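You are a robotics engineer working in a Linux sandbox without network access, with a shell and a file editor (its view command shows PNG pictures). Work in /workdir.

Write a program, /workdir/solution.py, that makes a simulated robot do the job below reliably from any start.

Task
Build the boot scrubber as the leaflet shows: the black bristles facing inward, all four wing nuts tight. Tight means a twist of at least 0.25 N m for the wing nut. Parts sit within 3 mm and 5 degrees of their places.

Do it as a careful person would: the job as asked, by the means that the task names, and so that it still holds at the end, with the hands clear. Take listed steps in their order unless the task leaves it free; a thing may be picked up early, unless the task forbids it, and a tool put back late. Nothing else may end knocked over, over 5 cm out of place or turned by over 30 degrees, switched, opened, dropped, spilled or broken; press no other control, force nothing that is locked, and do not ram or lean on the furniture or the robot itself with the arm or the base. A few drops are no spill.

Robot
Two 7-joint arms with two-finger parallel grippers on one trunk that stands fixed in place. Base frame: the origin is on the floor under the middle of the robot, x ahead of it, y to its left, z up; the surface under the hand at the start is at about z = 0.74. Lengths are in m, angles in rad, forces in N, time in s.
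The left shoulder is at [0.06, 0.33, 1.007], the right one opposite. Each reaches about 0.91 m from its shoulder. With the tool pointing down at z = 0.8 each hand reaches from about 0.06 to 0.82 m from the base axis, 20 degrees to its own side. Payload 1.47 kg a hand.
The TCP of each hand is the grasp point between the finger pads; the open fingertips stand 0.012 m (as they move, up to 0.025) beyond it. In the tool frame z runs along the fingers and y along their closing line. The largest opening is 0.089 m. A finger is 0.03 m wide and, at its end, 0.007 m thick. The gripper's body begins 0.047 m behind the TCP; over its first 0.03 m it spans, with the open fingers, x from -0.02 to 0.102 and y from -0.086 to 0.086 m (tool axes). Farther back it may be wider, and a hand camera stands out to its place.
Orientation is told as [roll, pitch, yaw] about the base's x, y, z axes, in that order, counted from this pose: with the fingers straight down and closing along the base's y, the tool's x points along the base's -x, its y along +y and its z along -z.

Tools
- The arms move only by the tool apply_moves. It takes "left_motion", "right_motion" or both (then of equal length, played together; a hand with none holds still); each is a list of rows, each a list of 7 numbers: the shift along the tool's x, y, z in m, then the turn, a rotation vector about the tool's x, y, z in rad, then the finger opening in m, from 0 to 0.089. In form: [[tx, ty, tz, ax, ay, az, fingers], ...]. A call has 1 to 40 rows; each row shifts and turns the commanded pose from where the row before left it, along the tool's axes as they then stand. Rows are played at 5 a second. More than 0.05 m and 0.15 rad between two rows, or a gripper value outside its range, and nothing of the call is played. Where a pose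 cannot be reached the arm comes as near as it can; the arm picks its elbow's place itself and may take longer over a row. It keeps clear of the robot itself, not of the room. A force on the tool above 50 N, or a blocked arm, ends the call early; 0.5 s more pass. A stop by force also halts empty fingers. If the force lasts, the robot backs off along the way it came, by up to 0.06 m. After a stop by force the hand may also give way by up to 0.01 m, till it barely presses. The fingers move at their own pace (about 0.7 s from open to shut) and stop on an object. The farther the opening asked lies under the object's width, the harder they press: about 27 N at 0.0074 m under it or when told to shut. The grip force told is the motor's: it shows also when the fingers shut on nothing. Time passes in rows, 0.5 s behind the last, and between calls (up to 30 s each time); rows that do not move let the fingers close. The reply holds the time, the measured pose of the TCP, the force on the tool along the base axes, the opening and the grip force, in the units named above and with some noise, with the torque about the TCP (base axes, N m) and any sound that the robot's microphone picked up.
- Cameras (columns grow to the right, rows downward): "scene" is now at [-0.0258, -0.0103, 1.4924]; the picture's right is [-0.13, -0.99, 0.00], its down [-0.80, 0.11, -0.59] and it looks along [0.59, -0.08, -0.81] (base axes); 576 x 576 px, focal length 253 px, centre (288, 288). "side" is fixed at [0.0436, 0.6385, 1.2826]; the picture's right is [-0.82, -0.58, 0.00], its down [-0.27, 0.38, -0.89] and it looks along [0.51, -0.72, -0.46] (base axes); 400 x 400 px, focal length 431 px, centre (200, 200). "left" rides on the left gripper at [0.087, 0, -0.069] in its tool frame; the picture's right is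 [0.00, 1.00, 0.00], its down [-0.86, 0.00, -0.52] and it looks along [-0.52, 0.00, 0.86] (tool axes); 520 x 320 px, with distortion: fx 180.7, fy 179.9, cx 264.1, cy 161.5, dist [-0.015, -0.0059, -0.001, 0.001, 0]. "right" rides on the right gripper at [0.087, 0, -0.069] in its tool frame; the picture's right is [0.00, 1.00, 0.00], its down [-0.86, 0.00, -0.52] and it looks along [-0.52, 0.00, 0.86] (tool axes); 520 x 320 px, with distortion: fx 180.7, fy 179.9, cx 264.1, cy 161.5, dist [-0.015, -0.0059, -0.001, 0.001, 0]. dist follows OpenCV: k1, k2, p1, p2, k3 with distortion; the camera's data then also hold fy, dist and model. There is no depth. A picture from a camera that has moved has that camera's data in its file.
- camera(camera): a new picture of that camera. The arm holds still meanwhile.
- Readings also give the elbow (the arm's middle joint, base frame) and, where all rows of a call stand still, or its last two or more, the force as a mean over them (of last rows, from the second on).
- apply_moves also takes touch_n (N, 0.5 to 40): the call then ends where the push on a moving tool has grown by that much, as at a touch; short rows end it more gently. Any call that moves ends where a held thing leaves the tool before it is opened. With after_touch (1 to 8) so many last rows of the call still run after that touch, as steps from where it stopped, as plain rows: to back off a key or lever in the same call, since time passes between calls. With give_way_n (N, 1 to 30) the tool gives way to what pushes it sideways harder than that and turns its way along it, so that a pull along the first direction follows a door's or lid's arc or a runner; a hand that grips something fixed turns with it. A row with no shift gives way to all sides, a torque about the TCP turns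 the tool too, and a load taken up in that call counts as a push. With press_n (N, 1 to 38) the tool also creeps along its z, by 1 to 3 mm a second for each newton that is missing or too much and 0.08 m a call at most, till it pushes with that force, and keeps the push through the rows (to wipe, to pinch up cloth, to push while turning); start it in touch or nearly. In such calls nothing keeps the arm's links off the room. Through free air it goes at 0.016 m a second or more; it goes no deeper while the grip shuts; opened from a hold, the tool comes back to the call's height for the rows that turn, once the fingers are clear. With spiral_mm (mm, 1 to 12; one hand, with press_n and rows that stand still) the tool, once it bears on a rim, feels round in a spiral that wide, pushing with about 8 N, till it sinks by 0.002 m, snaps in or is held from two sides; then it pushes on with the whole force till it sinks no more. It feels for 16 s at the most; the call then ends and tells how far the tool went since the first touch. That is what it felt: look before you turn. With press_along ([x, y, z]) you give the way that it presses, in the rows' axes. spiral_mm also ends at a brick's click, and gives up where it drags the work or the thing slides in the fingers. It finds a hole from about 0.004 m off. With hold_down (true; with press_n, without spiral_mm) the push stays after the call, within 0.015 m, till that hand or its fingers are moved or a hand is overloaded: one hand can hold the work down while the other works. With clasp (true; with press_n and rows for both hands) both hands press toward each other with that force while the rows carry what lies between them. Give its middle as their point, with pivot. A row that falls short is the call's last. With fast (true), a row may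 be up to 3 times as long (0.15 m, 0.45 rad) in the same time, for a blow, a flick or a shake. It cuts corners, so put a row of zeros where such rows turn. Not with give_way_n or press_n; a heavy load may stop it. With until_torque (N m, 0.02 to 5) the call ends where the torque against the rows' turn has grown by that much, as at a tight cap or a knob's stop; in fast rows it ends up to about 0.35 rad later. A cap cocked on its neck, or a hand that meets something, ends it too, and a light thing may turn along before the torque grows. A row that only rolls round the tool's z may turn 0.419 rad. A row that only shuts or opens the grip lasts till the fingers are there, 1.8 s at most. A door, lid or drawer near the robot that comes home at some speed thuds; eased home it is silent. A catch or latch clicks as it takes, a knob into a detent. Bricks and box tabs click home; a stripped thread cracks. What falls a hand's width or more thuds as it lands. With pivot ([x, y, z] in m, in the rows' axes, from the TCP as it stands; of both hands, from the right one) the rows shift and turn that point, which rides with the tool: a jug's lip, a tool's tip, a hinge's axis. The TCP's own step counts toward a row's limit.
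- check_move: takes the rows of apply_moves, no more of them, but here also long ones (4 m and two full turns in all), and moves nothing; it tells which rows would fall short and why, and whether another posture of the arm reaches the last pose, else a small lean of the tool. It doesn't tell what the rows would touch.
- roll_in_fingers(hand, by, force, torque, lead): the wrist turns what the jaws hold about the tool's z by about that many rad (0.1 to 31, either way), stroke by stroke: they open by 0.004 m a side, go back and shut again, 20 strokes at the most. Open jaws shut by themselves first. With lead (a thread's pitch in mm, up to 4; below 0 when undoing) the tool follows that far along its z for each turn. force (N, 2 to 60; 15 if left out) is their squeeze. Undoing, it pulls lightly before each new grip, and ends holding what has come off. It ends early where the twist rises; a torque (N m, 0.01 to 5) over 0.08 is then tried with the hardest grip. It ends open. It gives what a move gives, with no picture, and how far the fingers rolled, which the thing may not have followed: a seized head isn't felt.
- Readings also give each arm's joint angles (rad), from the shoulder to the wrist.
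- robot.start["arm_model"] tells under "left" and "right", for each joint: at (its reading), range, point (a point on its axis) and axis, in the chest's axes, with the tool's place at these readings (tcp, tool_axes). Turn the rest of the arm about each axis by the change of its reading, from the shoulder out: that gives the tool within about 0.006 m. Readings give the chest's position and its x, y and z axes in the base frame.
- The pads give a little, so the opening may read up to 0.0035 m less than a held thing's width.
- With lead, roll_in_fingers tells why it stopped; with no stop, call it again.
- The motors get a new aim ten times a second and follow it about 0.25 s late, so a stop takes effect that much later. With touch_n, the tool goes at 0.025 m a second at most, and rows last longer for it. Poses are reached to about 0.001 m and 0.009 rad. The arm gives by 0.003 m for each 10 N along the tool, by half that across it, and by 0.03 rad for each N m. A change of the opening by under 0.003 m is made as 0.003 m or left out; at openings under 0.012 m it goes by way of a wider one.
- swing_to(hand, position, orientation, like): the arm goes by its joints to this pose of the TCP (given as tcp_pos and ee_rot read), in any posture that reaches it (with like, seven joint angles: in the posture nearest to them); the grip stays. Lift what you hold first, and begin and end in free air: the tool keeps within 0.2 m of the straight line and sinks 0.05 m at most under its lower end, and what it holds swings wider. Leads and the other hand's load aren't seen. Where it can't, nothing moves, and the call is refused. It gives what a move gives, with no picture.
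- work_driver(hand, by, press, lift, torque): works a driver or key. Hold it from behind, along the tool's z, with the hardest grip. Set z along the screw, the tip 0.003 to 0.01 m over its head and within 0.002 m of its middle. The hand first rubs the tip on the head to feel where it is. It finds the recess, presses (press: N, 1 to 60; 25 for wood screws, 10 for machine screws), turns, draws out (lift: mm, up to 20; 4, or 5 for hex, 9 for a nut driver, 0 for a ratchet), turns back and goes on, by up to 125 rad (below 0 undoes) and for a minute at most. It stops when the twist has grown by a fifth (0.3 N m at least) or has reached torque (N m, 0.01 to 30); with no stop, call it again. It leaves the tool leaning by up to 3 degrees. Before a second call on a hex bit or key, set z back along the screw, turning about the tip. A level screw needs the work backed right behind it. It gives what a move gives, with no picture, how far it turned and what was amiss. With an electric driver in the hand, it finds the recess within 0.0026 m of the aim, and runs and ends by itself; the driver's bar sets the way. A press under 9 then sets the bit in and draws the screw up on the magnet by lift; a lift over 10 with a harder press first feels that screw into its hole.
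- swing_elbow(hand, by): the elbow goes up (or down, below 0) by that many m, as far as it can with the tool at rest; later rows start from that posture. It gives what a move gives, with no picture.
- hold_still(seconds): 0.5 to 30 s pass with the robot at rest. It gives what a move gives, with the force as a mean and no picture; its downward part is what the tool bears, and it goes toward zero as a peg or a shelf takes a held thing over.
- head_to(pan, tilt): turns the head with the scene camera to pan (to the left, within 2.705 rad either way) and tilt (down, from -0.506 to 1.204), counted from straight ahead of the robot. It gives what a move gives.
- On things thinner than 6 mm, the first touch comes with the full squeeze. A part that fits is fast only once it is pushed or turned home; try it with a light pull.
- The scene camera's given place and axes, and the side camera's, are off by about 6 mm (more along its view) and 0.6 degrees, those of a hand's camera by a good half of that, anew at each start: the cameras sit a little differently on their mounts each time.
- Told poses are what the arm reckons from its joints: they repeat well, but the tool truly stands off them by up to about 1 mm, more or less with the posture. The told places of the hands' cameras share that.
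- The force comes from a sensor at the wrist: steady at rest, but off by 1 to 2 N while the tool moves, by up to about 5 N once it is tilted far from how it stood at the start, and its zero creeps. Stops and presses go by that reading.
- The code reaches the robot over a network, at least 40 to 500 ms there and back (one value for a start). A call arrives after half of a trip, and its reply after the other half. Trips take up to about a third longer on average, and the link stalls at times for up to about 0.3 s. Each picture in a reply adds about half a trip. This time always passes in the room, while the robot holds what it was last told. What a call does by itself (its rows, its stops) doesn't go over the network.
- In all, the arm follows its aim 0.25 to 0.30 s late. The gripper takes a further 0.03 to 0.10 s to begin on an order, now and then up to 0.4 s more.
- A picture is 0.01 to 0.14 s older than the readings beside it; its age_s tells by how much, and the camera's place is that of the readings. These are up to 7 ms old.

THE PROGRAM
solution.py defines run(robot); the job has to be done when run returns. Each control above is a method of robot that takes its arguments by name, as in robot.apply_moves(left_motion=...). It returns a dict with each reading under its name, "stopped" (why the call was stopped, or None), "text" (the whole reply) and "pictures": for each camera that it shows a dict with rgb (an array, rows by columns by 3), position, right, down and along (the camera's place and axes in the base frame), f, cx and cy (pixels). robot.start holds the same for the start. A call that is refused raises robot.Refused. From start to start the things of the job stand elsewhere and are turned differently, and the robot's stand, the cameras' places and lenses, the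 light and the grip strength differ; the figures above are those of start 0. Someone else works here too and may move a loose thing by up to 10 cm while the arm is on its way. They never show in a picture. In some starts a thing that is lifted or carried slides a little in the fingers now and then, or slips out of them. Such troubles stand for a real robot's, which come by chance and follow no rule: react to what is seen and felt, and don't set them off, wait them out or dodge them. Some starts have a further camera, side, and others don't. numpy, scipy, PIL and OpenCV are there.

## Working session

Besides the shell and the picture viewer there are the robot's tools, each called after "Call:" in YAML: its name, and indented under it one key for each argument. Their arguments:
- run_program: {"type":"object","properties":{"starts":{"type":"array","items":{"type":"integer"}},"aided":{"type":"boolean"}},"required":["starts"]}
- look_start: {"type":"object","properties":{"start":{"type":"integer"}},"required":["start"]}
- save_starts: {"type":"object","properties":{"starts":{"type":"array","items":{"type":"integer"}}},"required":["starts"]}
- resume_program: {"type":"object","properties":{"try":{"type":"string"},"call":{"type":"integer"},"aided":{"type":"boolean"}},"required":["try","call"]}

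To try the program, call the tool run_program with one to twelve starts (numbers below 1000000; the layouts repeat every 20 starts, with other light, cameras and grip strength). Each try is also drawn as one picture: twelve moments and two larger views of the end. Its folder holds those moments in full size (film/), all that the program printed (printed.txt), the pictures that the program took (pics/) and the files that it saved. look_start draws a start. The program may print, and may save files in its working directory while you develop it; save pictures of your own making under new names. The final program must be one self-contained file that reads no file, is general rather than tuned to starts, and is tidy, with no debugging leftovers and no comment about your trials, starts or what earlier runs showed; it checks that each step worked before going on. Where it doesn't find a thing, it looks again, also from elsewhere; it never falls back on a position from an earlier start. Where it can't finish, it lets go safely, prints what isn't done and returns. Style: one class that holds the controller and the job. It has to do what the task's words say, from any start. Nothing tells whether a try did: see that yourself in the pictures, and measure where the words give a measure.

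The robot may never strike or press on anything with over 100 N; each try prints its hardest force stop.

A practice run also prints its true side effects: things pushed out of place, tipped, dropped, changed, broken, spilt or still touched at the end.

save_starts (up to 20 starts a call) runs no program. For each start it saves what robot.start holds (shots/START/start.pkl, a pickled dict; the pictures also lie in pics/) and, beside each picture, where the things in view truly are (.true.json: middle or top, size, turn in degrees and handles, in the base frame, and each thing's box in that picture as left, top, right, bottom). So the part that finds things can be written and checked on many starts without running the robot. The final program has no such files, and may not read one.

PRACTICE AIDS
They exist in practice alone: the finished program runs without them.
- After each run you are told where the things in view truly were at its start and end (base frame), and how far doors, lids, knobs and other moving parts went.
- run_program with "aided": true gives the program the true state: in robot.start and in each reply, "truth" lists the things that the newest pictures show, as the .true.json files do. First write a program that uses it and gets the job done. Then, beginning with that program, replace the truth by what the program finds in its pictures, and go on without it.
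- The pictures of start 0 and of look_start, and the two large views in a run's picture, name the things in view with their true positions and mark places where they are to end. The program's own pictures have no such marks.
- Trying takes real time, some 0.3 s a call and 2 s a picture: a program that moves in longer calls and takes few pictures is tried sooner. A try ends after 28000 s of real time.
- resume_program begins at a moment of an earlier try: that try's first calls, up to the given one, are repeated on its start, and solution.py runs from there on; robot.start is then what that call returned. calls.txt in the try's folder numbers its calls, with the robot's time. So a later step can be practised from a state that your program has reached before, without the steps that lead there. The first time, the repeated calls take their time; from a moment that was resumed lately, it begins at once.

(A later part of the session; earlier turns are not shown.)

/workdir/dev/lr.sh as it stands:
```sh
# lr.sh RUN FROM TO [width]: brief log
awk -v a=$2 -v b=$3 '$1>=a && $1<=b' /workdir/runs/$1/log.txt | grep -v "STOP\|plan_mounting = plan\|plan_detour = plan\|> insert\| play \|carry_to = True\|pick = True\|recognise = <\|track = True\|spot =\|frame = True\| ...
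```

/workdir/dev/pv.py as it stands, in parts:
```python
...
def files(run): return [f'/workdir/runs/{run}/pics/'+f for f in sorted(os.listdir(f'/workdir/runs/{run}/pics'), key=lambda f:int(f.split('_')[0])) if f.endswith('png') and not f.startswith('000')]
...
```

Call:
run_program:
  starts: [41,44,46,49,50,51,53,54,55,56,58,59]
  aided: true

```text
start 41: the program ran to its end; ended at 1605 s after 916 calls; force stops 0; side effects: none; picture: runs/015_start41/film.png
truly, at the start (base frame, m): scrubber frame middle [0.516, -0.056, 0.794], turned -12.0 degrees; sole brush middle [0.617, 0.173, 0.761], turned 117.0 degrees; side brush middle [0.467, 0.322, 0.76], turned 108.0 degrees; sole brush middle [0.591, -0.245, 0.761], turned -91.0 degrees; side brush middle [0.522, -0.352, 0.76], turned -91.0 degrees; mud bar middle [0.322, 0.187, 0.766], turned -89.0 degrees; wing nut middle [0.31, -0.023, 0.751], turned 127.0 degrees; wing nut middle [0.318, -0.157, 0.751], turned -102.0 degrees; wing nut middle [0.383, -0.519, 0.751], turned 151.0 degrees; wing nut middle [0.521, -0.439, 0.751], turned 178.0 degrees; peg board middle [0.349, -0.355, 0.748], turned -90.0 degrees; slotted rest middle [0.322, 0.187, 0.748], turned -89.0 degrees
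truly, at the end (base frame, m): scrubber frame middle [0.513, -0.059, 0.794], turned -10.0 degrees; sole brush middle [0.486, -0.04, 0.773], turned 170.0 degrees; side brush middle [0.606, -0.063, 0.812], turned 170.0 degrees; sole brush middle [0.547, -0.052, 0.773], turned -10.0 degrees; side brush middle [0.427, -0.03, 0.812], turned -10.0 degrees; mud bar middle [0.496, -0.155, 0.774], turned 170.0 degrees; wing nut middle [0.424, 0.036, 0.843], turned 118.0 degrees; wing nut middle [0.401, -0.092, 0.843], turned -120.0 degrees; wing nut middle [0.607, -0.129, 0.843], turned 178.0 degrees; wing nut middle [0.521, -0.439, 0.751], turned 178.0 degrees; peg board middle [0.349, -0.355, 0.748], turned -90.0 degrees; slotted rest middle [0.322, 0.187, 0.748], turned -89.0 degrees
Not finished, because a wing nut would not go into its place. Still to be mounted: 1 wing nut.

start 44: the program ran to its end; ended at 1231 s after 665 calls; force stops 0; side effects: none; picture: runs/015_start44/film.png
truly, at the start (base frame, m): scrubber frame middle [0.442, 0.019, 0.794], turned -89.0 degrees; sole brush middle [0.458, 0.239, 0.761], turned -88.0 degrees; side brush middle [0.445, 0.377, 0.76], turned 126.0 degrees; sole brush middle [0.481, -0.171, 0.761], turned -92.0 degrees; side brush middle [0.429, -0.357, 0.76], turned -168.0 degrees; mud bar middle [0.287, 0.277, 0.766], turned -87.0 degrees; wing nut middle [0.325, -0.296, 0.759], turned 173.0 degrees; wing nut middle [0.291, 0.018, 0.751], turned -78.0 degrees; wing nut middle [0.253, -0.203, 0.751], turned -78.0 degrees; wing nut middle [0.353, -0.393, 0.748], turned 77.0 degrees; slotted rest middle [0.287, 0.277, 0.748], turned -87.0 degrees; peg board middle [0.303, -0.276, 0.748], turned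 -92.0 degrees
truly, at the end (base frame, m): scrubber frame middle [0.442, 0.019, 0.794], turned -89.0 degrees; sole brush middle [0.454, 0.05, 0.773], turned -89.0 degrees; side brush middle [0.453, 0.111, 0.812], turned -89.0 degrees; sole brush middle [0.455, -0.012, 0.773], turned -89.0 degrees; side brush middle [0.456, -0.072, 0.812], turned 91.0 degrees; mud bar middle [0.344, 0.018, 0.774], turned -89.0 degrees; wing nut middle [0.521, -0.084, 0.843], turned 151.0 degrees; wing nut middle [0.387, 0.123, 0.843], turned -86.0 degrees; wing nut middle [0.517, 0.126, 0.843], turned -58.0 degrees; wing nut middle [0.391, -0.087, 0.843], turned -116.0 degrees; slotted rest middle [0.287, 0.277, 0.748], turned -87.0 degrees; peg board middle [0.308, -0.277, 0.748], turned -91.0 degrees
The boot scrubber is built.

start 46: the program ran to its end; ended at 1140 s after 543 calls; force stops 0; side effects: none; picture: runs/015_start46/film.png
truly, at the start (base frame, m): scrubber frame middle [0.561, 0.03, 0.794], turned -90.0 degrees; sole brush middle [0.614, 0.236, 0.761], turned -107.0 degrees; side brush middle [0.647, 0.352, 0.76], turned 78.0 degrees; sole brush middle [0.599, -0.196, 0.761], turned 93.0 degrees; side brush middle [0.688, -0.343, 0.76], turned -22.0 degrees; mud bar middle [0.447, 0.312, 0.766], turned -94.0 degrees; wing nut middle [0.393, -0.093, 0.751], turned 125.0 degrees; wing nut middle [0.419, -0.366, 0.754], turned 24.0 degrees; wing nut middle [0.543, -0.266, 0.751], turned 45.0 degrees; wing nut middle [0.573, -0.469, 0.751], turned -5.0 degrees; peg board middle [0.437, -0.264, 0.748], turned -80.0 degrees; slotted rest middle [0.447, 0.312, 0.748], turned -94.0 degrees
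truly, at the end (base frame, m): scrubber frame middle [0.561, 0.03, 0.794], turned -90.0 degrees; sole brush middle [0.574, 0.062, 0.773], turned -90.0 degrees; side brush middle [0.574, 0.121, 0.812], turned -90.0 degrees; sole brush middle [0.574, 0.0, 0.773], turned 90.0 degrees; side brush middle [0.575, -0.061, 0.812], turned 90.0 degrees; mud bar middle [0.464, 0.031, 0.774], turned -90.0 degrees; wing nut middle [0.509, 0.135, 0.843], turned 122.0 degrees; wing nut middle [0.639, -0.075, 0.843], turned 2.0 degrees; wing nut middle [0.509, -0.075, 0.843], turned 34.0 degrees; wing nut middle [0.573, -0.469, 0.751], turned -5.0 degrees; slotted rest middle [0.447, 0.312, 0.748], turned -94.0 degrees; peg board middle [0.437, -0.264, 0.748], turned -80.0 degrees
Not finished, because there is no way to take the wing nut. Still to be mounted: 1 wing nut.

start 49: the program ran to its end; ended at 1299 s after 716 calls; force stops 0; side effects: none; picture: runs/015_start49/film.png
truly, at the start (base frame, m): scrubber frame middle [0.488, 0.031, 0.794], turned -96.0 degrees; sole brush middle [0.564, 0.249, 0.761], turned -98.0 degrees; side brush middle [0.434, 0.407, 0.76], turned -7.0 degrees; sole brush middle [0.485, -0.176, 0.761], turned -87.0 degrees; side brush middle [0.508, -0.283, 0.76], turned -77.0 degrees; mud bar middle [0.349, 0.294, 0.766], turned -96.0 degrees; wing nut middle [0.384, -0.365, 0.754], turned -18.0 degrees; wing nut middle [0.318, -0.015, 0.751], turned 93.0 degrees; wing nut middle [0.438, -0.407, 0.751], turned -31.0 degrees; wing nut middle [0.495, -0.387, 0.751], turned -106.0 degrees; peg board middle [0.349, -0.255, 0.748], turned -90.0 degrees; slotted rest middle [0.349, 0.294, 0.748], turned -96.0 degrees
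truly, at the end (base frame, m): scrubber frame middle [0.488, 0.031, 0.794], turned -96.0 degrees; sole brush middle [0.504, 0.06, 0.773], turned -96.0 degrees; side brush middle [0.51, 0.12, 0.812], turned -96.0 degrees; sole brush middle [0.497, -0.002, 0.773], turned -96.0 degrees; side brush middle [0.49, -0.061, 0.812], turned 84.0 degrees; mud bar middle [0.391, 0.042, 0.774], turned -96.0 degrees; wing nut middle [0.576, 0.127, 0.843], turned 144.0 degrees; wing nut middle [0.425, -0.068, 0.843], turned 62.0 degrees; wing nut middle [0.447, 0.141, 0.843], turned -3.0 degrees; wing nut middle [0.554, -0.082, 0.843], turned -96.0 degrees; slotted rest middle [0.349, 0.294, 0.748], turned -96.0 degrees; peg board middle [0.349, -0.255, 0.748], turned -90.0 degrees
The boot scrubber is built.

start 50: the program ran to its end; ended at 1184 s after 631 calls; force stops 0; side effects: none; picture: runs/015_start50/film.png
truly, at the start (base frame, m): scrubber frame middle [0.394, 0.133, 0.794], turned -89.0 degrees; sole brush middle [0.451, 0.328, 0.761], turned -94.0 degrees; side brush middle [0.502, 0.421, 0.76], turned -92.0 degrees; sole brush middle [0.438, -0.057, 0.761], turned -89.0 degrees; side brush middle [0.405, -0.264, 0.76], turned -2.0 degrees; mud bar middle [0.304, 0.443, 0.766], turned -89.0 degrees; wing nut middle [0.253, 0.022, 0.751], turned 86.0 degrees; wing nut middle [0.347, -0.185, 0.749], turned -90.0 degrees; wing nut middle [0.259, -0.184, 0.751], turned -164.0 degrees; wing nut middle [0.52, -0.28, 0.751], turned 94.0 degrees; peg board middle [0.305, -0.2, 0.748], turned -89.0 degrees; slotted rest middle [0.304, 0.443, 0.748], turned -89.0 degrees; scrubber leaflet middle [0.678, 0.027, 0.873], turned -95.0 degrees
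truly, at the end (base frame, m): scrubber frame middle [0.394, 0.133, 0.794], turned -89.0 degrees; sole brush middle [0.406, 0.164, 0.773], turned -89.0 degrees; side brush middle [0.407, 0.224, 0.812], turned -90.0 degrees; sole brush middle [0.408, 0.101, 0.773], turned -89.0 degrees; side brush middle [0.408, 0.042, 0.812], turned 91.0 degrees; mud bar middle [0.297, 0.132, 0.774], turned -90.0 degrees; wing nut middle [0.343, 0.028, 0.843], turned 66.0 degrees; wing nut middle [0.471, 0.239, 0.843], turned -112.0 degrees; wing nut middle [0.341, 0.238, 0.843], turned -140.0 degrees; wing nut middle [0.473, 0.029, 0.843], turned 91.0 degrees; slotted rest middle [0.304, 0.443, 0.748], turned -89.0 degrees; peg board middle [0.305, -0.2, 0.748], turned -89.0 degrees
The boot scrubber is built.

start 51: the program ran to its end; ended at 1276 s after 484 calls; force stops 0; side effects: none; picture: runs/015_start51/film.png
truly, at the start (base frame, m): scrubber frame middle [0.639, 0.086, 0.794], turned 88.0 degrees; sole brush middle [0.612, 0.497, 0.761], turned 83.0 degrees; side brush middle [0.626, 0.294, 0.76], turned -101.0 degrees; sole brush middle [0.67, -0.192, 0.761], turned -76.0 degrees; side brush middle [0.626, -0.323, 0.76], turned 110.0 degrees; mud bar middle [0.467, 0.265, 0.766], turned -72.0 degrees; wing nut middle [0.44, 0.038, 0.751], turned 19.0 degrees; wing nut middle [0.531, -0.122, 0.751], turned 67.0 degrees; wing nut middle [0.401, -0.13, 0.749], turned -95.0 degrees; wing nut middle [0.405, -0.021, 0.751], turned -27.0 degrees; slotted rest middle [0.467, 0.265, 0.748], turned -72.0 degrees; peg board middle [0.447, -0.203, 0.748], turned -92.0 degrees
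truly, at the end (base frame, m): scrubber frame middle [0.637, 0.088, 0.794], turned 89.0 degrees; sole brush middle [0.624, 0.119, 0.773], turned 89.0 degrees; side brush middle [0.626, 0.294, 0.76], turned -101.0 degrees; sole brush middle [0.625, 0.058, 0.773], turned -91.0 degrees; side brush middle [0.626, -0.323, 0.76], turned 110.0 degrees; mud bar middle [0.708, 0.082, 0.779], turned -91.0 degrees; wing nut middle [0.44, 0.038, 0.751], turned 19.0 degrees; wing nut middle [0.531, -0.122, 0.751], turned 67.0 degrees; wing nut middle [0.401, -0.13, 0.749], turned -95.0 degrees; wing nut middle [0.405, -0.021, 0.751], turned -27.0 degrees; slotted rest middle [0.467, 0.265, 0.748], turned -72.0 degrees
Not finished, because a mud bar would not go into its place. Still to be mounted: 1 mud bar, 2 side brush, 4 wing nut.

start 53: the program ran to its end; ended at 1266 s after 646 calls; force stops 0; side effects: none; picture: runs/015_start53/film.png
truly, at the start (base frame, m): scrubber frame middle [0.411, 0.08, 0.794], turned -89.0 degrees; sole brush middle [0.477, 0.322, 0.761], turned -130.0 degrees; side brush middle [0.504, 0.465, 0.76], turned -95.0 degrees; sole brush middle [0.588, 0.083, 0.761], turned -1.0 degrees; side brush middle [0.512, -0.189, 0.76], turned -85.0 degrees; mud bar middle [0.341, 0.336, 0.766], turned -95.0 degrees; wing nut middle [0.368, -0.232, 0.759], turned 114.0 degrees; wing nut middle [0.526, -0.309, 0.751], turned -172.0 degrees; wing nut middle [0.481, -0.256, 0.751], turned 166.0 degrees; wing nut middle [0.411, -0.391, 0.751], turned 100.0 degrees; peg board middle [0.357, -0.199, 0.748], turned -93.0 degrees; slotted rest middle [0.341, 0.336, 0.748], turned -95.0 degrees
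truly, at the end (base frame, m): scrubber frame middle [0.411, 0.08, 0.794], turned -89.0 degrees; sole brush middle [0.423, 0.111, 0.773], turned -89.0 degrees; side brush middle [0.423, 0.172, 0.812], turned -89.0 degrees; sole brush middle [0.423, 0.049, 0.773], turned -89.0 degrees; side brush middle [0.425, -0.011, 0.812], turned 91.0 degrees; mud bar middle [0.314, 0.078, 0.774], turned -89.0 degrees; wing nut middle [0.487, 0.186, 0.843], turned 126.0 degrees; wing nut middle [0.36, -0.026, 0.843], turned -153.0 degrees; wing nut middle [0.357, 0.184, 0.843], turned 155.0 degrees; slotted rest middle [0.34, 0.337, 0.748], turned -94.0 degrees; peg board middle [0.357, -0.199, 0.748], turned -93.0 degrees
The boot scrubber is built.

start 54: the program ran to its end; ended at 1280 s after 639 calls; force stops 0; side effects: none; picture: runs/015_start54/film.png
truly, at the start (base frame, m): scrubber frame middle [0.405, -0.081, 0.794], turned -91.0 degrees; sole brush middle [0.482, 0.128, 0.761], turned 102.0 degrees; side brush middle [0.478, 0.264, 0.76], turned -59.0 degrees; sole brush middle [0.431, -0.309, 0.761], turned -88.0 degrees; side brush middle [0.449, -0.471, 0.76], turned 171.0 degrees; mud bar middle [0.278, 0.214, 0.766], turned -94.0 degrees; wing nut middle [0.285, -0.519, 0.751], turned 165.0 degrees; wing nut middle [0.245, -0.217, 0.751], turned 62.0 degrees; wing nut middle [0.248, -0.385, 0.751], turned 108.0 degrees; wing nut middle [0.298, -0.298, 0.759], turned 79.0 degrees; peg board middle [0.299, -0.355, 0.748], turned -90.0 degrees; scrubber leaflet middle [0.777, -0.034, 0.873], turned -88.0 degrees; slotted rest middle [0.278, 0.214, 0.748], turned -94.0 degrees
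truly, at the end (base frame, m): scrubber frame middle [0.405, -0.081, 0.794], turned -91.0 degrees; sole brush middle [0.419, -0.051, 0.773], turned 88.0 degrees; side brush middle [0.419, 0.01, 0.812], turned -92.0 degrees; sole brush middle [0.417, -0.113, 0.773], turned -91.0 degrees; side brush middle [0.416, -0.172, 0.812], turned 89.0 degrees; mud bar middle [0.308, -0.079, 0.774], turned -91.0 degrees; wing nut middle [0.35, -0.185, 0.843], turned -148.0 degrees; wing nut middle [0.355, 0.025, 0.843], turned 64.0 degrees; wing nut middle [0.48, -0.188, 0.843], turned 122.0 degrees; wing nut middle [0.485, 0.022, 0.843], turned 91.0 degrees; peg board middle [0.299, -0.355, 0.748], turned -90.0 degrees; slotted rest middle [0.278, 0.214, 0.748], turned -94.0 degrees
The boot scrubber is built.

start 55: the program ran to its end; ended at 1921 s after 917 calls; force stops 0; side effects: none; picture: runs/015_start55/film.png
truly, at the start (base frame, m): scrubber frame middle [0.546, 0.071, 0.794], turned -93.0 degrees; sole brush middle [0.624, 0.303, 0.761], turned -82.0 degrees; side brush middle [0.551, 0.394, 0.76], turned -97.0 degrees; sole brush middle [0.596, -0.144, 0.761], turned -73.0 degrees; side brush middle [0.607, -0.305, 0.76], turned -147.0 degrees; mud bar middle [0.394, 0.325, 0.766], turned -103.0 degrees; wing nut middle [0.389, 0.131, 0.751], turned 134.0 degrees; wing nut middle [0.48, -0.383, 0.751], turned -101.0 degrees; wing nut middle [0.458, -0.219, 0.748], turned 93.0 degrees; wing nut middle [0.336, -0.226, 0.751], turned 91.0 degrees; peg board middle [0.407, -0.203, 0.748], turned -95.0 degrees; slotted rest middle [0.394, 0.325, 0.748], turned -103.0 degrees
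truly, at the end (base frame, m): 
Not finished, because a wing nut would not go into its place. Still to be mounted: 1 wing nut.

start 56: the program ran to its end; ended at 1130 s after 611 calls; force stops 0; side effects: none; picture: runs/015_start56/film.png
truly, at the start (base frame, m): scrubber frame middle [0.501, 0.034, 0.794], turned -97.0 degrees; sole brush middle [0.499, 0.23, 0.761], turned -93.0 degrees; side brush middle [0.635, 0.372, 0.76], turned -20.0 degrees; sole brush middle [0.539, -0.18, 0.761], turned -79.0 degrees; side brush middle [0.597, -0.273, 0.76], turned -90.0 degrees; mud bar middle [0.327, 0.313, 0.766], turned -94.0 degrees; wing nut middle [0.571, -0.345, 0.751], turned 53.0 degrees; wing nut middle [0.501, -0.436, 0.751], turned -63.0 degrees; wing nut middle [0.364, -0.34, 0.759], turned -49.0 degrees; wing nut middle [0.327, -0.428, 0.751], turned -123.0 degrees; slotted rest middle [0.327, 0.313, 0.748], turned -94.0 degrees; peg board middle [0.365, -0.271, 0.748], turned -90.0 degrees; scrubber leaflet middle [0.812, 0.033, 0.873], turned -85.0 degrees
truly, at the end (base frame, m): scrubber frame middle [0.501, 0.034, 0.794], turned -97.0 degrees; sole brush middle [0.517, 0.064, 0.773], turned -97.0 degrees; side brush middle [0.524, 0.124, 0.812], turned -97.0 degrees; sole brush middle [0.51, 0.002, 0.773], turned -97.0 degrees; side brush middle [0.502, -0.058, 0.812], turned 83.0 degrees; mud bar middle [0.404, 0.045, 0.774], turned -97.0 degrees; wing nut middle [0.565, -0.079, 0.843], turned 58.0 degrees; wing nut middle [0.436, -0.064, 0.843], turned -34.0 degrees; wing nut middle [0.59, 0.13, 0.843], turned -31.0 degrees; wing nut middle [0.461, 0.145, 0.843], turned -90.0 degrees; slotted rest middle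 [0.328, 0.313, 0.748], turned -94.0 degrees; peg board middle [0.365, -0.271, 0.748], turned -90.0 degrees
The boot scrubber is built.

start 58: the program ran to its end; ended at 832 s after 398 calls; force stops 0; side effects: none; picture: runs/015_start58/film.png
truly, at the start (base frame, m): scrubber frame middle [0.544, 0.041, 0.794], turned -90.0 degrees; sole brush middle [0.661, 0.253, 0.761], turned -106.0 degrees; side brush middle [0.76, 0.395, 0.76], turned -62.0 degrees; sole brush middle [0.591, -0.162, 0.761], turned -92.0 degrees; side brush middle [0.589, -0.271, 0.76], turned -89.0 degrees; mud bar middle [0.437, 0.268, 0.766], turned -103.0 degrees; wing nut middle [0.403, -0.08, 0.751], turned 90.0 degrees; wing nut middle [0.505, -0.405, 0.751], turned -83.0 degrees; wing nut middle [0.638, -0.38, 0.751], turned -63.0 degrees; wing nut middle [0.447, -0.411, 0.751], turned 17.0 degrees; slotted rest middle [0.437, 0.268, 0.748], turned -103.0 degrees; peg board middle [0.449, -0.255, 0.748], turned -90.0 degrees
truly, at the end (base frame, m): scrubber frame middle [0.546, 0.042, 0.794], turned -90.0 degrees; sole brush middle [0.572, -0.034, 0.796], turned 107.0 degrees; side brush middle [0.76, 0.395, 0.76], turned -62.0 degrees; sole brush middle [0.558, 0.012, 0.773], turned -90.0 degrees; side brush middle [0.589, -0.271, 0.76], turned -89.0 degrees; mud bar middle [0.437, 0.268, 0.766], turned -103.0 degrees; wing nut middle [0.403, -0.08, 0.751], turned 90.0 degrees; wing nut middle [0.505, -0.405, 0.751], turned -83.0 degrees; wing nut middle [0.638, -0.38, 0.751], turned -63.0 degrees; wing nut middle [0.447, -0.411, 0.751], turned 17.0 degrees; slotted rest middle [0.437, 0.268, 0.748], turned -103.0 degrees; peg board middle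 [0.449, -0.255, 0.748], turned -90.0 degrees
Not finished, because a sole brush would not go into its place. Still to be mounted: 1 sole brush, 1 mud bar, 2 side brush, 4 wing nut.

start 59: the program ran to its end; ended at 1214 s after 616 calls; force stops 0; side effects: none; picture: runs/015_start59/film.png
truly, at the start (base frame, m): scrubber frame middle [0.507, -0.007, 0.794], turned -87.0 degrees; sole brush middle [0.559, 0.212, 0.761], turned -86.0 degrees; side brush middle [0.574, 0.374, 0.76], turned -166.0 degrees; sole brush middle [0.489, -0.217, 0.761], turned -80.0 degrees; side brush middle [0.474, -0.369, 0.76], turned 23.0 degrees; mud bar middle [0.388, 0.289, 0.766], turned -83.0 degrees; wing nut middle [0.36, -0.05, 0.751], turned -95.0 degrees; wing nut middle [0.596, -0.359, 0.751], turned 56.0 degrees; wing nut middle [0.302, -0.024, 0.751], turned 121.0 degrees; wing nut middle [0.282, -0.405, 0.751], turned -135.0 degrees; peg board middle [0.349, -0.305, 0.748], turned -90.0 degrees; slotted rest middle [0.388, 0.289, 0.748], turned -83.0 degrees; scrubber leaflet middle [0.796, -0.095, 0.873], turned -93.0 degrees
truly, at the end (base frame, m): scrubber frame middle [0.507, -0.007, 0.794], turned -87.0 degrees; sole brush middle [0.519, 0.025, 0.773], turned -87.0 degrees; side brush middle [0.515, 0.086, 0.812], turned -87.0 degrees; sole brush middle [0.522, -0.037, 0.773], turned -87.0 degrees; side brush middle [0.526, -0.097, 0.812], turned 93.0 degrees; mud bar middle [0.409, -0.013, 0.774], turned -87.0 degrees; wing nut middle [0.461, -0.115, 0.843], turned -143.0 degrees; wing nut middle [0.591, -0.107, 0.843], turned 67.0 degrees; wing nut middle [0.449, 0.095, 0.843], turned 126.0 degrees; wing nut middle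 [0.579, 0.103, 0.843], turned -175.0 degrees; peg board middle [0.349, -0.305, 0.748], turned -90.0 degrees; slotted rest middle [0.388, 0.289, 0.748], turned -83.0 degrees
The boot scrubber is built.
```

```bash
cd /workdir/dev; grep -n "> mount" ../runs/015_start41/log.txt | tail -2; sh lr.sh 015_start41 470 640 190 | grep -v CHECK | head -60; grep CHECK ../runs/015_start41/log.txt | tail -5
```

```text
299: 392 p 73    752  > mount wing nut
363: 499 p 83    931  > mount wing nut
 495 p 81 926 tighten = .660 N<.609 -.129 .832 y172 t0>
 499 p 83 931 inspect N<.609 -.129 .833 y176 t0> ERR[ 1 -0 0.8] tt0
 499 p 83 931 seat_of = 0 N<.609 -.129 .833 y176 t0>
 499 p 83 931 fasten N<.609 -.129 .833 y176 t0>
 499 p 83 931 mount = None 
 499 p 83 931 > mount N
 503 p 85 942 recognise = None N<.280 -.601 .740 y21 t0>
 507 p 87 948 recognise = None N<.280 -.601 .740 y21 t0>
 507 p 87 948 inspect = False N<.280 -.601 .740 y21 t0> ERR[-240 -162. -0.5] tt0
 514 p 90 969 recognise = None N<.666 -.077 .742 y-97 t20>
 518 p 92 976 recognise = None N<.666 -.077 .742 y-97 t20>
 518 p 92 976 inspect = False N<.666 -.077 .742 y-97 t20> ERR[ 62 50 -90.4] tt0
 522 p 94 985 recognise = None N<.660 -.072 .743 y92 t27>
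 526 p 96 995 recognise = None N<.660 -.072 .743 y92 t27>
 526 p 96 995 inspect = False N<.660 -.072 .743 y92 t27> ERR[ 56 53 -90.2] tt0
 531 p 98 1012 plan_mounting = None N<.458 -.152 .743 y110 t6>
 531 p 98 1012 plan_mounting = None N<.461 -.155 .740 y-68 t9>
 536 p100 1027 recognise = None N<.458 -.152 .743 y110 t6>
 540 p102 1033 recognise = None N<.458 -.152 .743 y110 t6>
 540 p102 1033 inspect = False N<.458 -.152 .743 y110 t6> ERR[ 57 -66 -89.2] tt0
 540 p102 1033 plan_mounting = None N<.461 -.155 .740 y-68 t9>
 544 p104 1042 recognise = None N<.461 -.155 .740 y-68 t9>
 548 p106 1046 recognise = None N<.461 -.155 .740 y-68 t9>
 548 p106 1046 inspect = False N<.461 -.155 .740 y-68 t9> ERR[ 59 -68 -92.2] tt0
 553 p108 1061 plan_mounting = None N<.769 .062 .768 y13 t160>
 553 p108 1061 plan_mounting = None N<.843 .065 .766 y42 t147>
 557 p110 1076 recognise = None N<.769 .062 .768 y13 t160>
 561 p112 1086 recognise = None N<.769 .062 .768 y13 t160>
 561 p112 1086 inspect = False N<.769 .062 .768 y13 t160> ERR[164 190 -84.8] tt0
 561 p112 1086 plan_mounting = None N<.843 .065 .766 y42 t147>
 565 p114 1096 recognise = None N<.843 .065 .766 y42 t147>
 569 p116 1107 recognise = None N<.843 .065 .766 y42 t147>
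 569 p116 1107 inspect = False N<.843 .065 .766 y42 t147> ERR[240. 197 -85.5] tt0
 577 p120 1126 plan_mounting = None N<.519 -.008 .762 y-81 t121>
 577 p120 1126 plan_mounting = None N<.496 -.082 .746 y-105 t34>
 582 p122 1145 recognise = None N<.519 -.008 .762 y-81 t121>
 586 p124 1150 recognise = None N<.519 -.008 .762 y-81 t121>
 586 p124 1150 inspect = False N<.519 -.008 .762 y-81 t121> ERR[ 82 -53 -85.9] tt0
 586 p124 1150 plan_mounting = None N<.496 -.082 .746 y-105 t34>
 590 p126 1164 recognise = None N<.496 -.082 .746 y-105 t34>
 598 p130 1180 inspect N<.404 -.086 .833 y-121 t1> ERR[ 2 -0 0.8] tt0
 599 p130 1180 PICK plan(right c0 seat2 ax0 w0.041 op0.055 gc0 <.404 -.086 .861 y-31 t178> tw4 -> <.636 -.001 .868 y-41 t179> tw4.4)
 606 p132 1195 mh = False N<.404 -.086 .833 y-122 t1> hold<-.000 .000 -.028 y90 t0> ERR[ 2 -0 0.8] tt0
 609 p132 1199 pick = False N<.404 -.086 .833 y-122 t1>
 613 p134 1205 inspect N<.404 -.086 .833 y-121 t0> ERR[ 2 -0 0.8] tt0
 615 p134 1205 PICK plan(right c0 seat2 ax0 w0.041 op0.055 gc0 <.404 -.086 .861 y148 t179> tw1 -> <.636 -.001 .867 y138 t179> tw1.2)
 622 p136 1217 mh = False N<.403 -.086 .833 y-121 t0> hold<.000 .000 -.027 y-90 t0> ERR[ 1 -0 1. ] tt0
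 624 p136 1219 pick = False N<.403 -.086 .833 y-121 t0>
 628 p138 1224 inspect N<.404 -.086 .833 y-122 t0> ERR[ 2. -0 1. ] tt0
 633 p138 1224 PICK plan(right c1 seat2 ax0 w0.041 op0.055 gc0 <.404 -.086 .864 y-32 t179> tw4 -> <.636 -.002 .870 y-41 t179> tw4.4)
 640 p140 1236 mh = False N<.404 -.086 .833 y-120 t0> hold<-.000 -.000 -.030 y90 t0> ERR[ 2 -0 1. ] tt0
```

```bash
cd /workdir/dev; tail -25 ../runs/015_start46/log.txt | cut -c1-250; grep -n "> mount" ../runs/015_start55/log.txt | tail -2
```

```text
 515 p 88   1082     twist_felt = 0.2000  cpu0.0
 517 p 88   1085     twist_felt = 0.0500  cpu0.0
 519 p 88   1088     twist_felt = 0.0900  cpu0.0
 521 p 88   1091     twist_felt = 0.0000  cpu0.0
 523 p 88   1093     twist_felt = 0.1100  cpu0.0
 525 p 88   1096     twist_felt = 0.0300  cpu0.0
 527 p 88   1099     twist_felt = 0.0700  cpu0.0
 529 p 88   1102     twist_felt = 0.2800  cpu0.0
 530 p 88   1103     STOP stopped in row 1 (right hand): the held thing left the tool; the commanded pose is now the measured one {}
 531 p 88   1105     twist_felt = 0.5600  cpu0.0
 533 p 88   1108    tighten = 0.5700  wing nut<0.6390 -0.0748 0.8322 y179.5 t0.3> cpu0.1
 537 p 90   1114     track_frame = True frame<0.5735 0.0295 0.7400 y0.4 t0.1> cpu0.0 sup [0.77] 1
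 537 p 90   1114     recognise = <0.6386 -0.0747 0.8313 y-178.2 t0.3>  wing nut<0.6390 -0.0748 0.8322 y179.5 t0.3> cpu0.6 sup [0.77, 0.4, 0.38, 0.41, 0.39, 0.4, 0.41, 0.4] 11
 537 p 90   1114    inspect = True  wing nut<0.6386 -0.0747 0.8313 y-178.2 t0.3> ERR[-0.3  0.3 -1.2] tt0 cpu0.7
 537 p 90   1114    seat_of = 2  wing nut<0.6386 -0.0747 0.8313 y-178.2 t0.3> cpu0.0
 537 p 90   1114   fasten = True  wing nut<0.6386 -0.0747 0.8313 y-178.2 t0.3> cpu0.9
 537 p 90   1114  mount = None  cpu10.8
 537 p 90   1114  > mount wing nut
 537 p 90   1114   plan_mounting = None  wing nut<0.9755 0.4528 0.7400 y88.6 t0.0> cpu0.0
 542 p 92   1134    recognise = <0.9555 0.4746 0.7422 y126.5 t0.0>  wing nut<0.9755 0.4528 0.7400 y88.6 t0.0> cpu0.4 sup [0.2, 0.53, 0.19, 0.61, 0.59, 0.6] 6
 542 p 92   1134   inspect = True  wing nut<0.9555 0.4746 0.7422 y126.5 t0.0> ERR[446.5 339.6 -90.3] tt0 cpu0.5
 542 p 92   1134   seat_of = None  wing nut<0.9555 0.4746 0.7422 y126.5 t0.0> cpu0.0
 542 p 92   1134   plan_mounting = None  wing nut<0.9555 0.4746 0.7422 y126.5 t0.0> cpu0.0
 542 p 92   1134   plan_detour = None  wing nut<0.9555 0.4746 0.7422 y126.5 t0.0> cpu0.1
 543 p 92   1140  END [('sole brush', 1), ('sole brush', 0), ('side brush', 0), ('side brush', 1), ('mud bar', 0), ('wing nut', 0), ('wing nut', 1), ('wing nut', 2)]
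285: 379 p 72    744  > mount wing nut
352: 491 p 82    940  > mount wing nut
```

```bash
cd /workdir/dev; grep "survey" ../runs/015_start{41,46,55}/log.txt | sed 's/sup.*//' | cut -c1-900; python - <<'E'
import cv2,numpy as np,pv
ims=[]
for run in ('015_start41','015_start46','015_start55'):
    im=cv2.imread(pv.files(run)[11]); ims.append(cv2.resize(im[150:450,250:550],None,fx=2,fy=2,interpolation=cv2.INTER_CUBIC))
cv2.imwrite('/workdir/view/a0.png',np.hstack(ims))
E
```

```text
../runs/015_start41/log.txt:  30 p 12     80  survey = None frame<0.5187 -0.0449 0.7401 y78.5 t0.1> leaflet<0.7073 -0.1460 0.7400 y-86.7 t0.0> sole brush<0.6180 0.1701 0.7400 y25.3 t0.0> sole brush<0.5916 -0.2468 0.7400 y-1.8 t0.0> side brush<0.4717 0.3080 0.7400 y19.0 t0.0> side brush<0.5285 -0.3394 0.7400 y179.2 t0.0> peg board<0.3504 -0.3585 0.7400 y-89.5 t0.0> rest<0.3225 0.1878 0.7400 y-90.2 t0.0> mud bar<0.3225 0.1878 0.7440 y-90.2 t0.0> wing nut<0.3127 -0.0244 0.7400 y-51.4 t0.0> wing nut<0.3199 -0.1591 0.7400 y73.8 t0.0> wing nut<0.3851 -0.5208 0.7400 y154.9 t0.0> wing nut<0.2809 -0.6010 0.7400 y21.8 t0.0> cpu3.9
../runs/015_start46/log.txt:  30 p 12     87  survey = None frame<0.5740 0.0304 0.7400 y0.1 t0.1> leaflet<0.7884 0.1192 0.7400 y-80.6 t0.0> sole brush<0.6148 0.2377 0.7400 y-15.5 t0.0> sole brush<0.5984 -0.1975 0.7400 y4.1 t0.0> side brush<0.6749 -0.3372 0.7400 y-112.8 t0.0> side brush<0.6440 0.3425 0.7400 y-11.4 t0.0> peg board<0.4390 -0.2664 0.7400 y-79.3 t0.0> rest<0.4493 0.3150 0.7400 y-91.6 t0.0> mud bar<0.4493 0.3150 0.7440 y-91.6 t0.0> wing nut<0.5444 -0.2683 0.7400 y50.6 t0.0> wing nut<0.3961 -0.0931 0.7400 y-59.0 t0.0> wing nut<0.4204 -0.3686 0.7400 y-173.5 t0.0> wing nut<0.9755 0.4528 0.7400 y88.6 t0.0> cpu4.0
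../runs/015_start55/log.txt:  30 p 12     84  survey = None frame<0.5594 0.0712 0.7399 y-3.2 t0.1> leaflet<0.7341 0.0501 0.7400 y-89.4 t0.0> side brush<0.5515 0.4095 0.7400 y173.5 t0.0> side brush<0.6216 -0.2954 0.7400 y126.1 t0.0> sole brush<0.5979 -0.1494 0.7400 y-168.1 t0.0> sole brush<0.6252 0.3062 0.7400 y-175.1 t0.0> peg board<0.4083 -0.2059 0.7400 y85.2 t0.0> rest<0.3939 0.3275 0.7400 y78.6 t0.0> mud bar<0.3939 0.3275 0.7440 y78.6 t0.0> wing nut<0.3366 -0.2275 0.7400 y-96.2 t0.0> wing nut<0.4827 -0.3831 0.7400 y82.2 t0.0> wing nut<0.3887 0.1312 0.7400 y-46.7 t0.0> wing nut<0.4525 -0.2190 0.7400 y-89.7 t0.0> cpu3.9
```

View /workdir/view/a0.png

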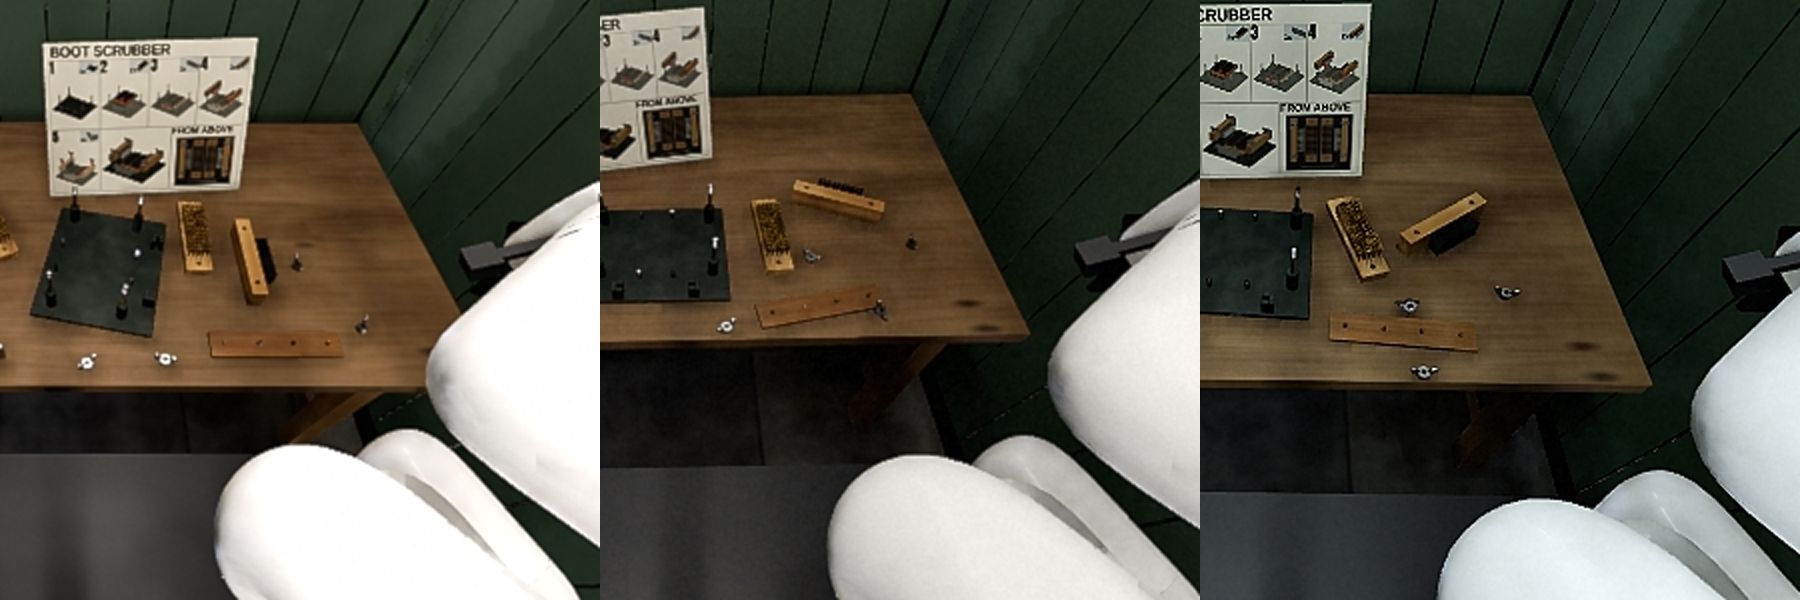

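```bash
cd /workdir/dev; sh lr.sh 015_start55 488 999 150 | grep -v "CHECK\|recognise\|plan_mounting = None" | head -70
```

```text
 491 p 82 940 inspect N<.500 .178 .832 y119 t0> ERR[ 0 -0 0.2] tt0
 491 p 82 940 seat_of = 1 N<.500 .178 .832 y119 t0>
 491 p 82 940 fasten N<.500 .178 .832 y119 t0>
 491 p 82 940 mount = None 
 491 p 82 940 > mount N
 495 p 84 945 inspect N<.449 -.219 .754 y95 t124> ERR[ 0 -0 0.8] tt124
 497 p 84 952 PICK plan(right c9 seatNone ax0 w0.041 op0.055 gc0 <.461 -.217 .766 y5 t175> tw3 -> <.500 -.217 .767 y-90 t145> tw5.2)
 505 p 86 967 mh N<.449 -.220 .772 y96 t123> hold<.013 .000 -.015 y-90 t124> ERR[ 0 -0 -1.7] tt123
 506 p 86 973 carry_to = False N<.493 -.214 .740 y9 t93>
 506 p 86 973 set_down = None N<.493 -.214 .740 y9 t93>
 510 p 88 982 inspect N<.477 -.197 .739 y1 t0> ERR[-0 -0 -1.3] tt0
 512 p 88 988 PICK plan(left c1 seat3 ax0 w0.041 op0.055 gc0 <.477 -.197 .766 y-88 t180> tw2 -> <.630 .171 .867 y-63 t179> tw2.3)
 519 p 90 1003 mh N<.476 -.196 .760 y1 t0> hold<-.000 .000 -.027 y-90 t0> ERR[-0 0 -0.3] tt1
 520 p 90 1008 SOUND heard: thud
 520 p 90 1008 carry_to = False N<.537 -.050 .740 y11 t0>
 520 p 90 1008 insert = False N<.537 -.050 .740 y11 t0>
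 528 p 94 1020 inspect = False N<.537 -.050 .740 y11 t0> ERR[ 49 -20 -92.5] tt0
 539 p 99 1051 inspect = False N<.706 -.043 .743 y69 t3> ERR[ 88 -5 -89.5] tt0
 555 p106 1103 inspect = False N<.581 .078 .748 y-169 t47> ERR[-29. 114 -87.6] tt0
 569 p112 1151 inspect = False N<.580 .077 .753 y-0 t18> ERR[-35 112 -79.5] tt0
 578 p116 1180 inspect N<.438 -.106 .763 y1 t164> ERR[ 0 -0. -1.7] tt165
 582 p116 1180 PICK plan(right c13 seatNone ax1 w0.019 op0.033 gc1 <.427 -.107 .778 y-177 t180> tw0 -> <.499 -.158 .780 y-87 t180> tw5.0)
 589 p118 1210 mh N<.435 -.107 .786 y-0 t168> hold<.007 .000 -.012 y-2 t167> ERR[-1 -0 2.2] tt166
 595 p118 1235 set_down = None N<.500 -.150 .766 y90 t167>
 599 p120 1240 inspect N<.500 -.151 .760 y92 t180> ERR[-0. 0 -1. ] tt180
 600 p120 1240 PICK plan(right c12 seatNone ax0 w0.041 op0.055 gc0 <.500 -.151 .764 y2 t180> tw3 -> <.500 -.150 .764 y2 t180> tw3.5)
 609 p122 1260 mh N<.504 -.151 .783 y93 t177> hold<-.003 -.000 -.002 y-90 t177> ERR[3 0. 3.2] tt180
 614 p122 1272 set_down = None N<.504 -.149 .764 y92 t177>
 618 p124 1277 inspect N<.500 -.149 .761 y91 t180> ERR[ 1 0 -0.5] tt179
 619 p124 1277 PICK plan(right c12 seatNone ax1 w0.018 op0.032 gc0 <.500 -.149 .766 y-88 t180> tw5 -> <.500 -.150 .766 y-88 t180> tw5.1)
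 627 p126 1300 mh N<.499 -.150 .780 y91 t179> hold<.000 .000 -.005 y-0 t180> ERR[ 0 -0 -0.5] tt180
 632 p126 1311 set_down = None N<.500 -.149 .760 y91 t179>
 636 p128 1316 inspect N<.500 -.149 .760 y92 t179> ERR[ 0. 0 -1.1] tt180
 637 p128 1316 PICK plan(right c12 seatNone ax1 w0.018 op0.032 gc0 <.500 -.149 .765 y-87 t179> tw5 -> <.500 -.150 .766 y-87 t179> tw5.1)
 645 p130 1336 mh N<.499 -.149 .780 y91 t179> hold<.000 .000 -.005 y-0 t179> ERR[ 0 -0 -0.7] tt180
 650 p130 1348 set_down = None N<.499 -.149 .761 y92 t179>
 654 p132 1353 inspect N<.500 -.149 .760 y92 t179> ERR[ 0. -0 -1.1] tt180
 655 p132 1353 PICK plan(right c12 seatNone ax1 w0.018 op0.032 gc0 <.500 -.149 .765 y-87 t179> tw5 -> <.500 -.150 .766 y-87 t179> tw5.0)
 665 p134 1375 mh N<.499 -.148 .779 y92 t179> hold<.000 .000 -.006 y-0 t179> ERR[ 0 0. -0.8] tt180
 670 p134 1388 set_down = None N<.500 -.149 .759 y93 t179>
 674 p136 1394 inspect N<.499 -.149 .760 y93 t179> ERR[-0 -0 -1.3] tt180
 675 p136 1394 PICK plan(right c12 seatNone ax1 w0.018 op0.032 gc0 <.499 -.149 .765 y-86 t179> tw5 -> <.500 -.150 .766 y-86 t179> tw5.0)
 684 p138 1417 mh N<.499 -.148 .778 y92 t179> hold<.000 -.000 -.008 y-0 t179> ERR[ 0 1 -2.9] tt179
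 689 p138 1429 set_down = None N<.500 -.149 .758 y93 t179>
 693 p140 1436 inspect N<.500 -.151 .760 y92 t179> ERR[ 0 0 -0.8] tt180
 694 p140 1436 PICK plan(right c12 seatNone ax0 w0.041 op0.055 gc0 <.500 -.151 .764 y2 t179> tw3 -> <.500 -.150 .764 y2 t179> tw3.5)
 705 p142 1458 mh N<.501 -.152 .781 y92 t179> hold<-.000 -.000 -.004 y-90 t179> ERR[2. 0. 0.1] tt180
 710 p142 1470 set_down = None N<.501 -.149 .761 y92 t179>
 714 p144 1478 inspect N<.500 -.149 .760 y93 t179> ERR[ 1 0 -1.4] tt179
 715 p144 1478 PICK plan(right c12 seatNone ax1 w0.018 op0.032 gc0 <.500 -.149 .765 y-86 t179> tw5 -> <.500 -.150 .766 y-86 t179> tw5.0)
 725 p146 1506 mh N<.499 -.149 .779 y93 t179> hold<.000 .000 -.006 y-0 t179> ERR[ 0 0 -1.3] tt180
 730 p146 1518 set_down = None N<.500 -.149 .759 y93 t179>
 734 p148 1524 inspect N<.499 -.150 .760 y93 t179> ERR[-0 0 -1. ] tt179
 735 p148 1524 PICK plan(right c12 seatNone ax1 w0.018 op0.032 gc0 <.500 -.150 .765 y-86 t179> tw5 -> <.500 -.150 .766 y-86 t179> tw5.0)
 743 p150 1546 mh N<.499 -.150 .780 y94 t179> hold<.000 .000 -.005 y-0 t179> ERR[ 0 -0. -0.2] tt180
 748 p150 1559 set_down = None N<.500 -.148 .760 y93 t179>
 752 p152 1566 inspect N<.500 -.148 .760 y92 t179> ERR[ 0. -0 -1.5] tt180
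 753 p152 1566 PICK plan(right c12 seatNone ax1 w0.018 op0.032 gc0 <.500 -.148 .765 y-87 t179> tw5 -> <.500 -.150 .766 y-87 t179> tw5.1)
 762 p154 1588 mh N<.500 -.148 .780 y91 t179> hold<.000 -.000 -.006 y-0 t179> ERR[ 0 0 -1.4] tt180
 767 p154 1600 set_down = None N<.500 -.149 .759 y92 t179>
 771 p156 1607 inspect N<.500 -.150 .760 y92 t179> ERR[ 0 -0 -0.9] tt180
 772 p156 1607 PICK plan(right c12 seatNone ax1 w0.018 op0.032 gc0 <.500 -.150 .765 y-87 t179> tw5 -> <.500 -.150 .766 y-87 t179> tw5.1)
 780 p158 1628 mh N<.499 -.151 .781 y93 t179> hold<.000 .000 -.005 y-0 t179> ERR[ 0 -1 -0.3] tt179
 785 p158 1640 set_down = None N<.499 -.149 .760 y93 t179>
 789 p160 1645 inspect N<.499 -.148 .760 y92 t179> ERR[ 0 0 -1. ] tt179
 790 p160 1645 PICK plan(right c12 seatNone ax0 w0.041 op0.055 gc0 <.499 -.148 .764 y2 t179> tw3 -> <.500 -.149 .764 y2 t179> tw3.5)
 798 p162 1666 mh N<.504 -.148 .784 y93 t176> hold<-.003 .000 -.001 y-90 t176> ERR[3 0 2.7] tt180
 803 p162 1678 set_down = None N<.504 -.150 .763 y92 t176>
 807 p164 1686 inspect N<.500 -.150 .760 y-87 t179> ERR[ 1 -0 -1.1] tt180
 808 p164 1686 PICK plan(right c12 seatNone ax1 w0.018 op0.032 gc0 <.500 -.150 .765 y-87 t179> tw5 -> <.500 -.150 .766 y-87 t179> tw5.1)
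```

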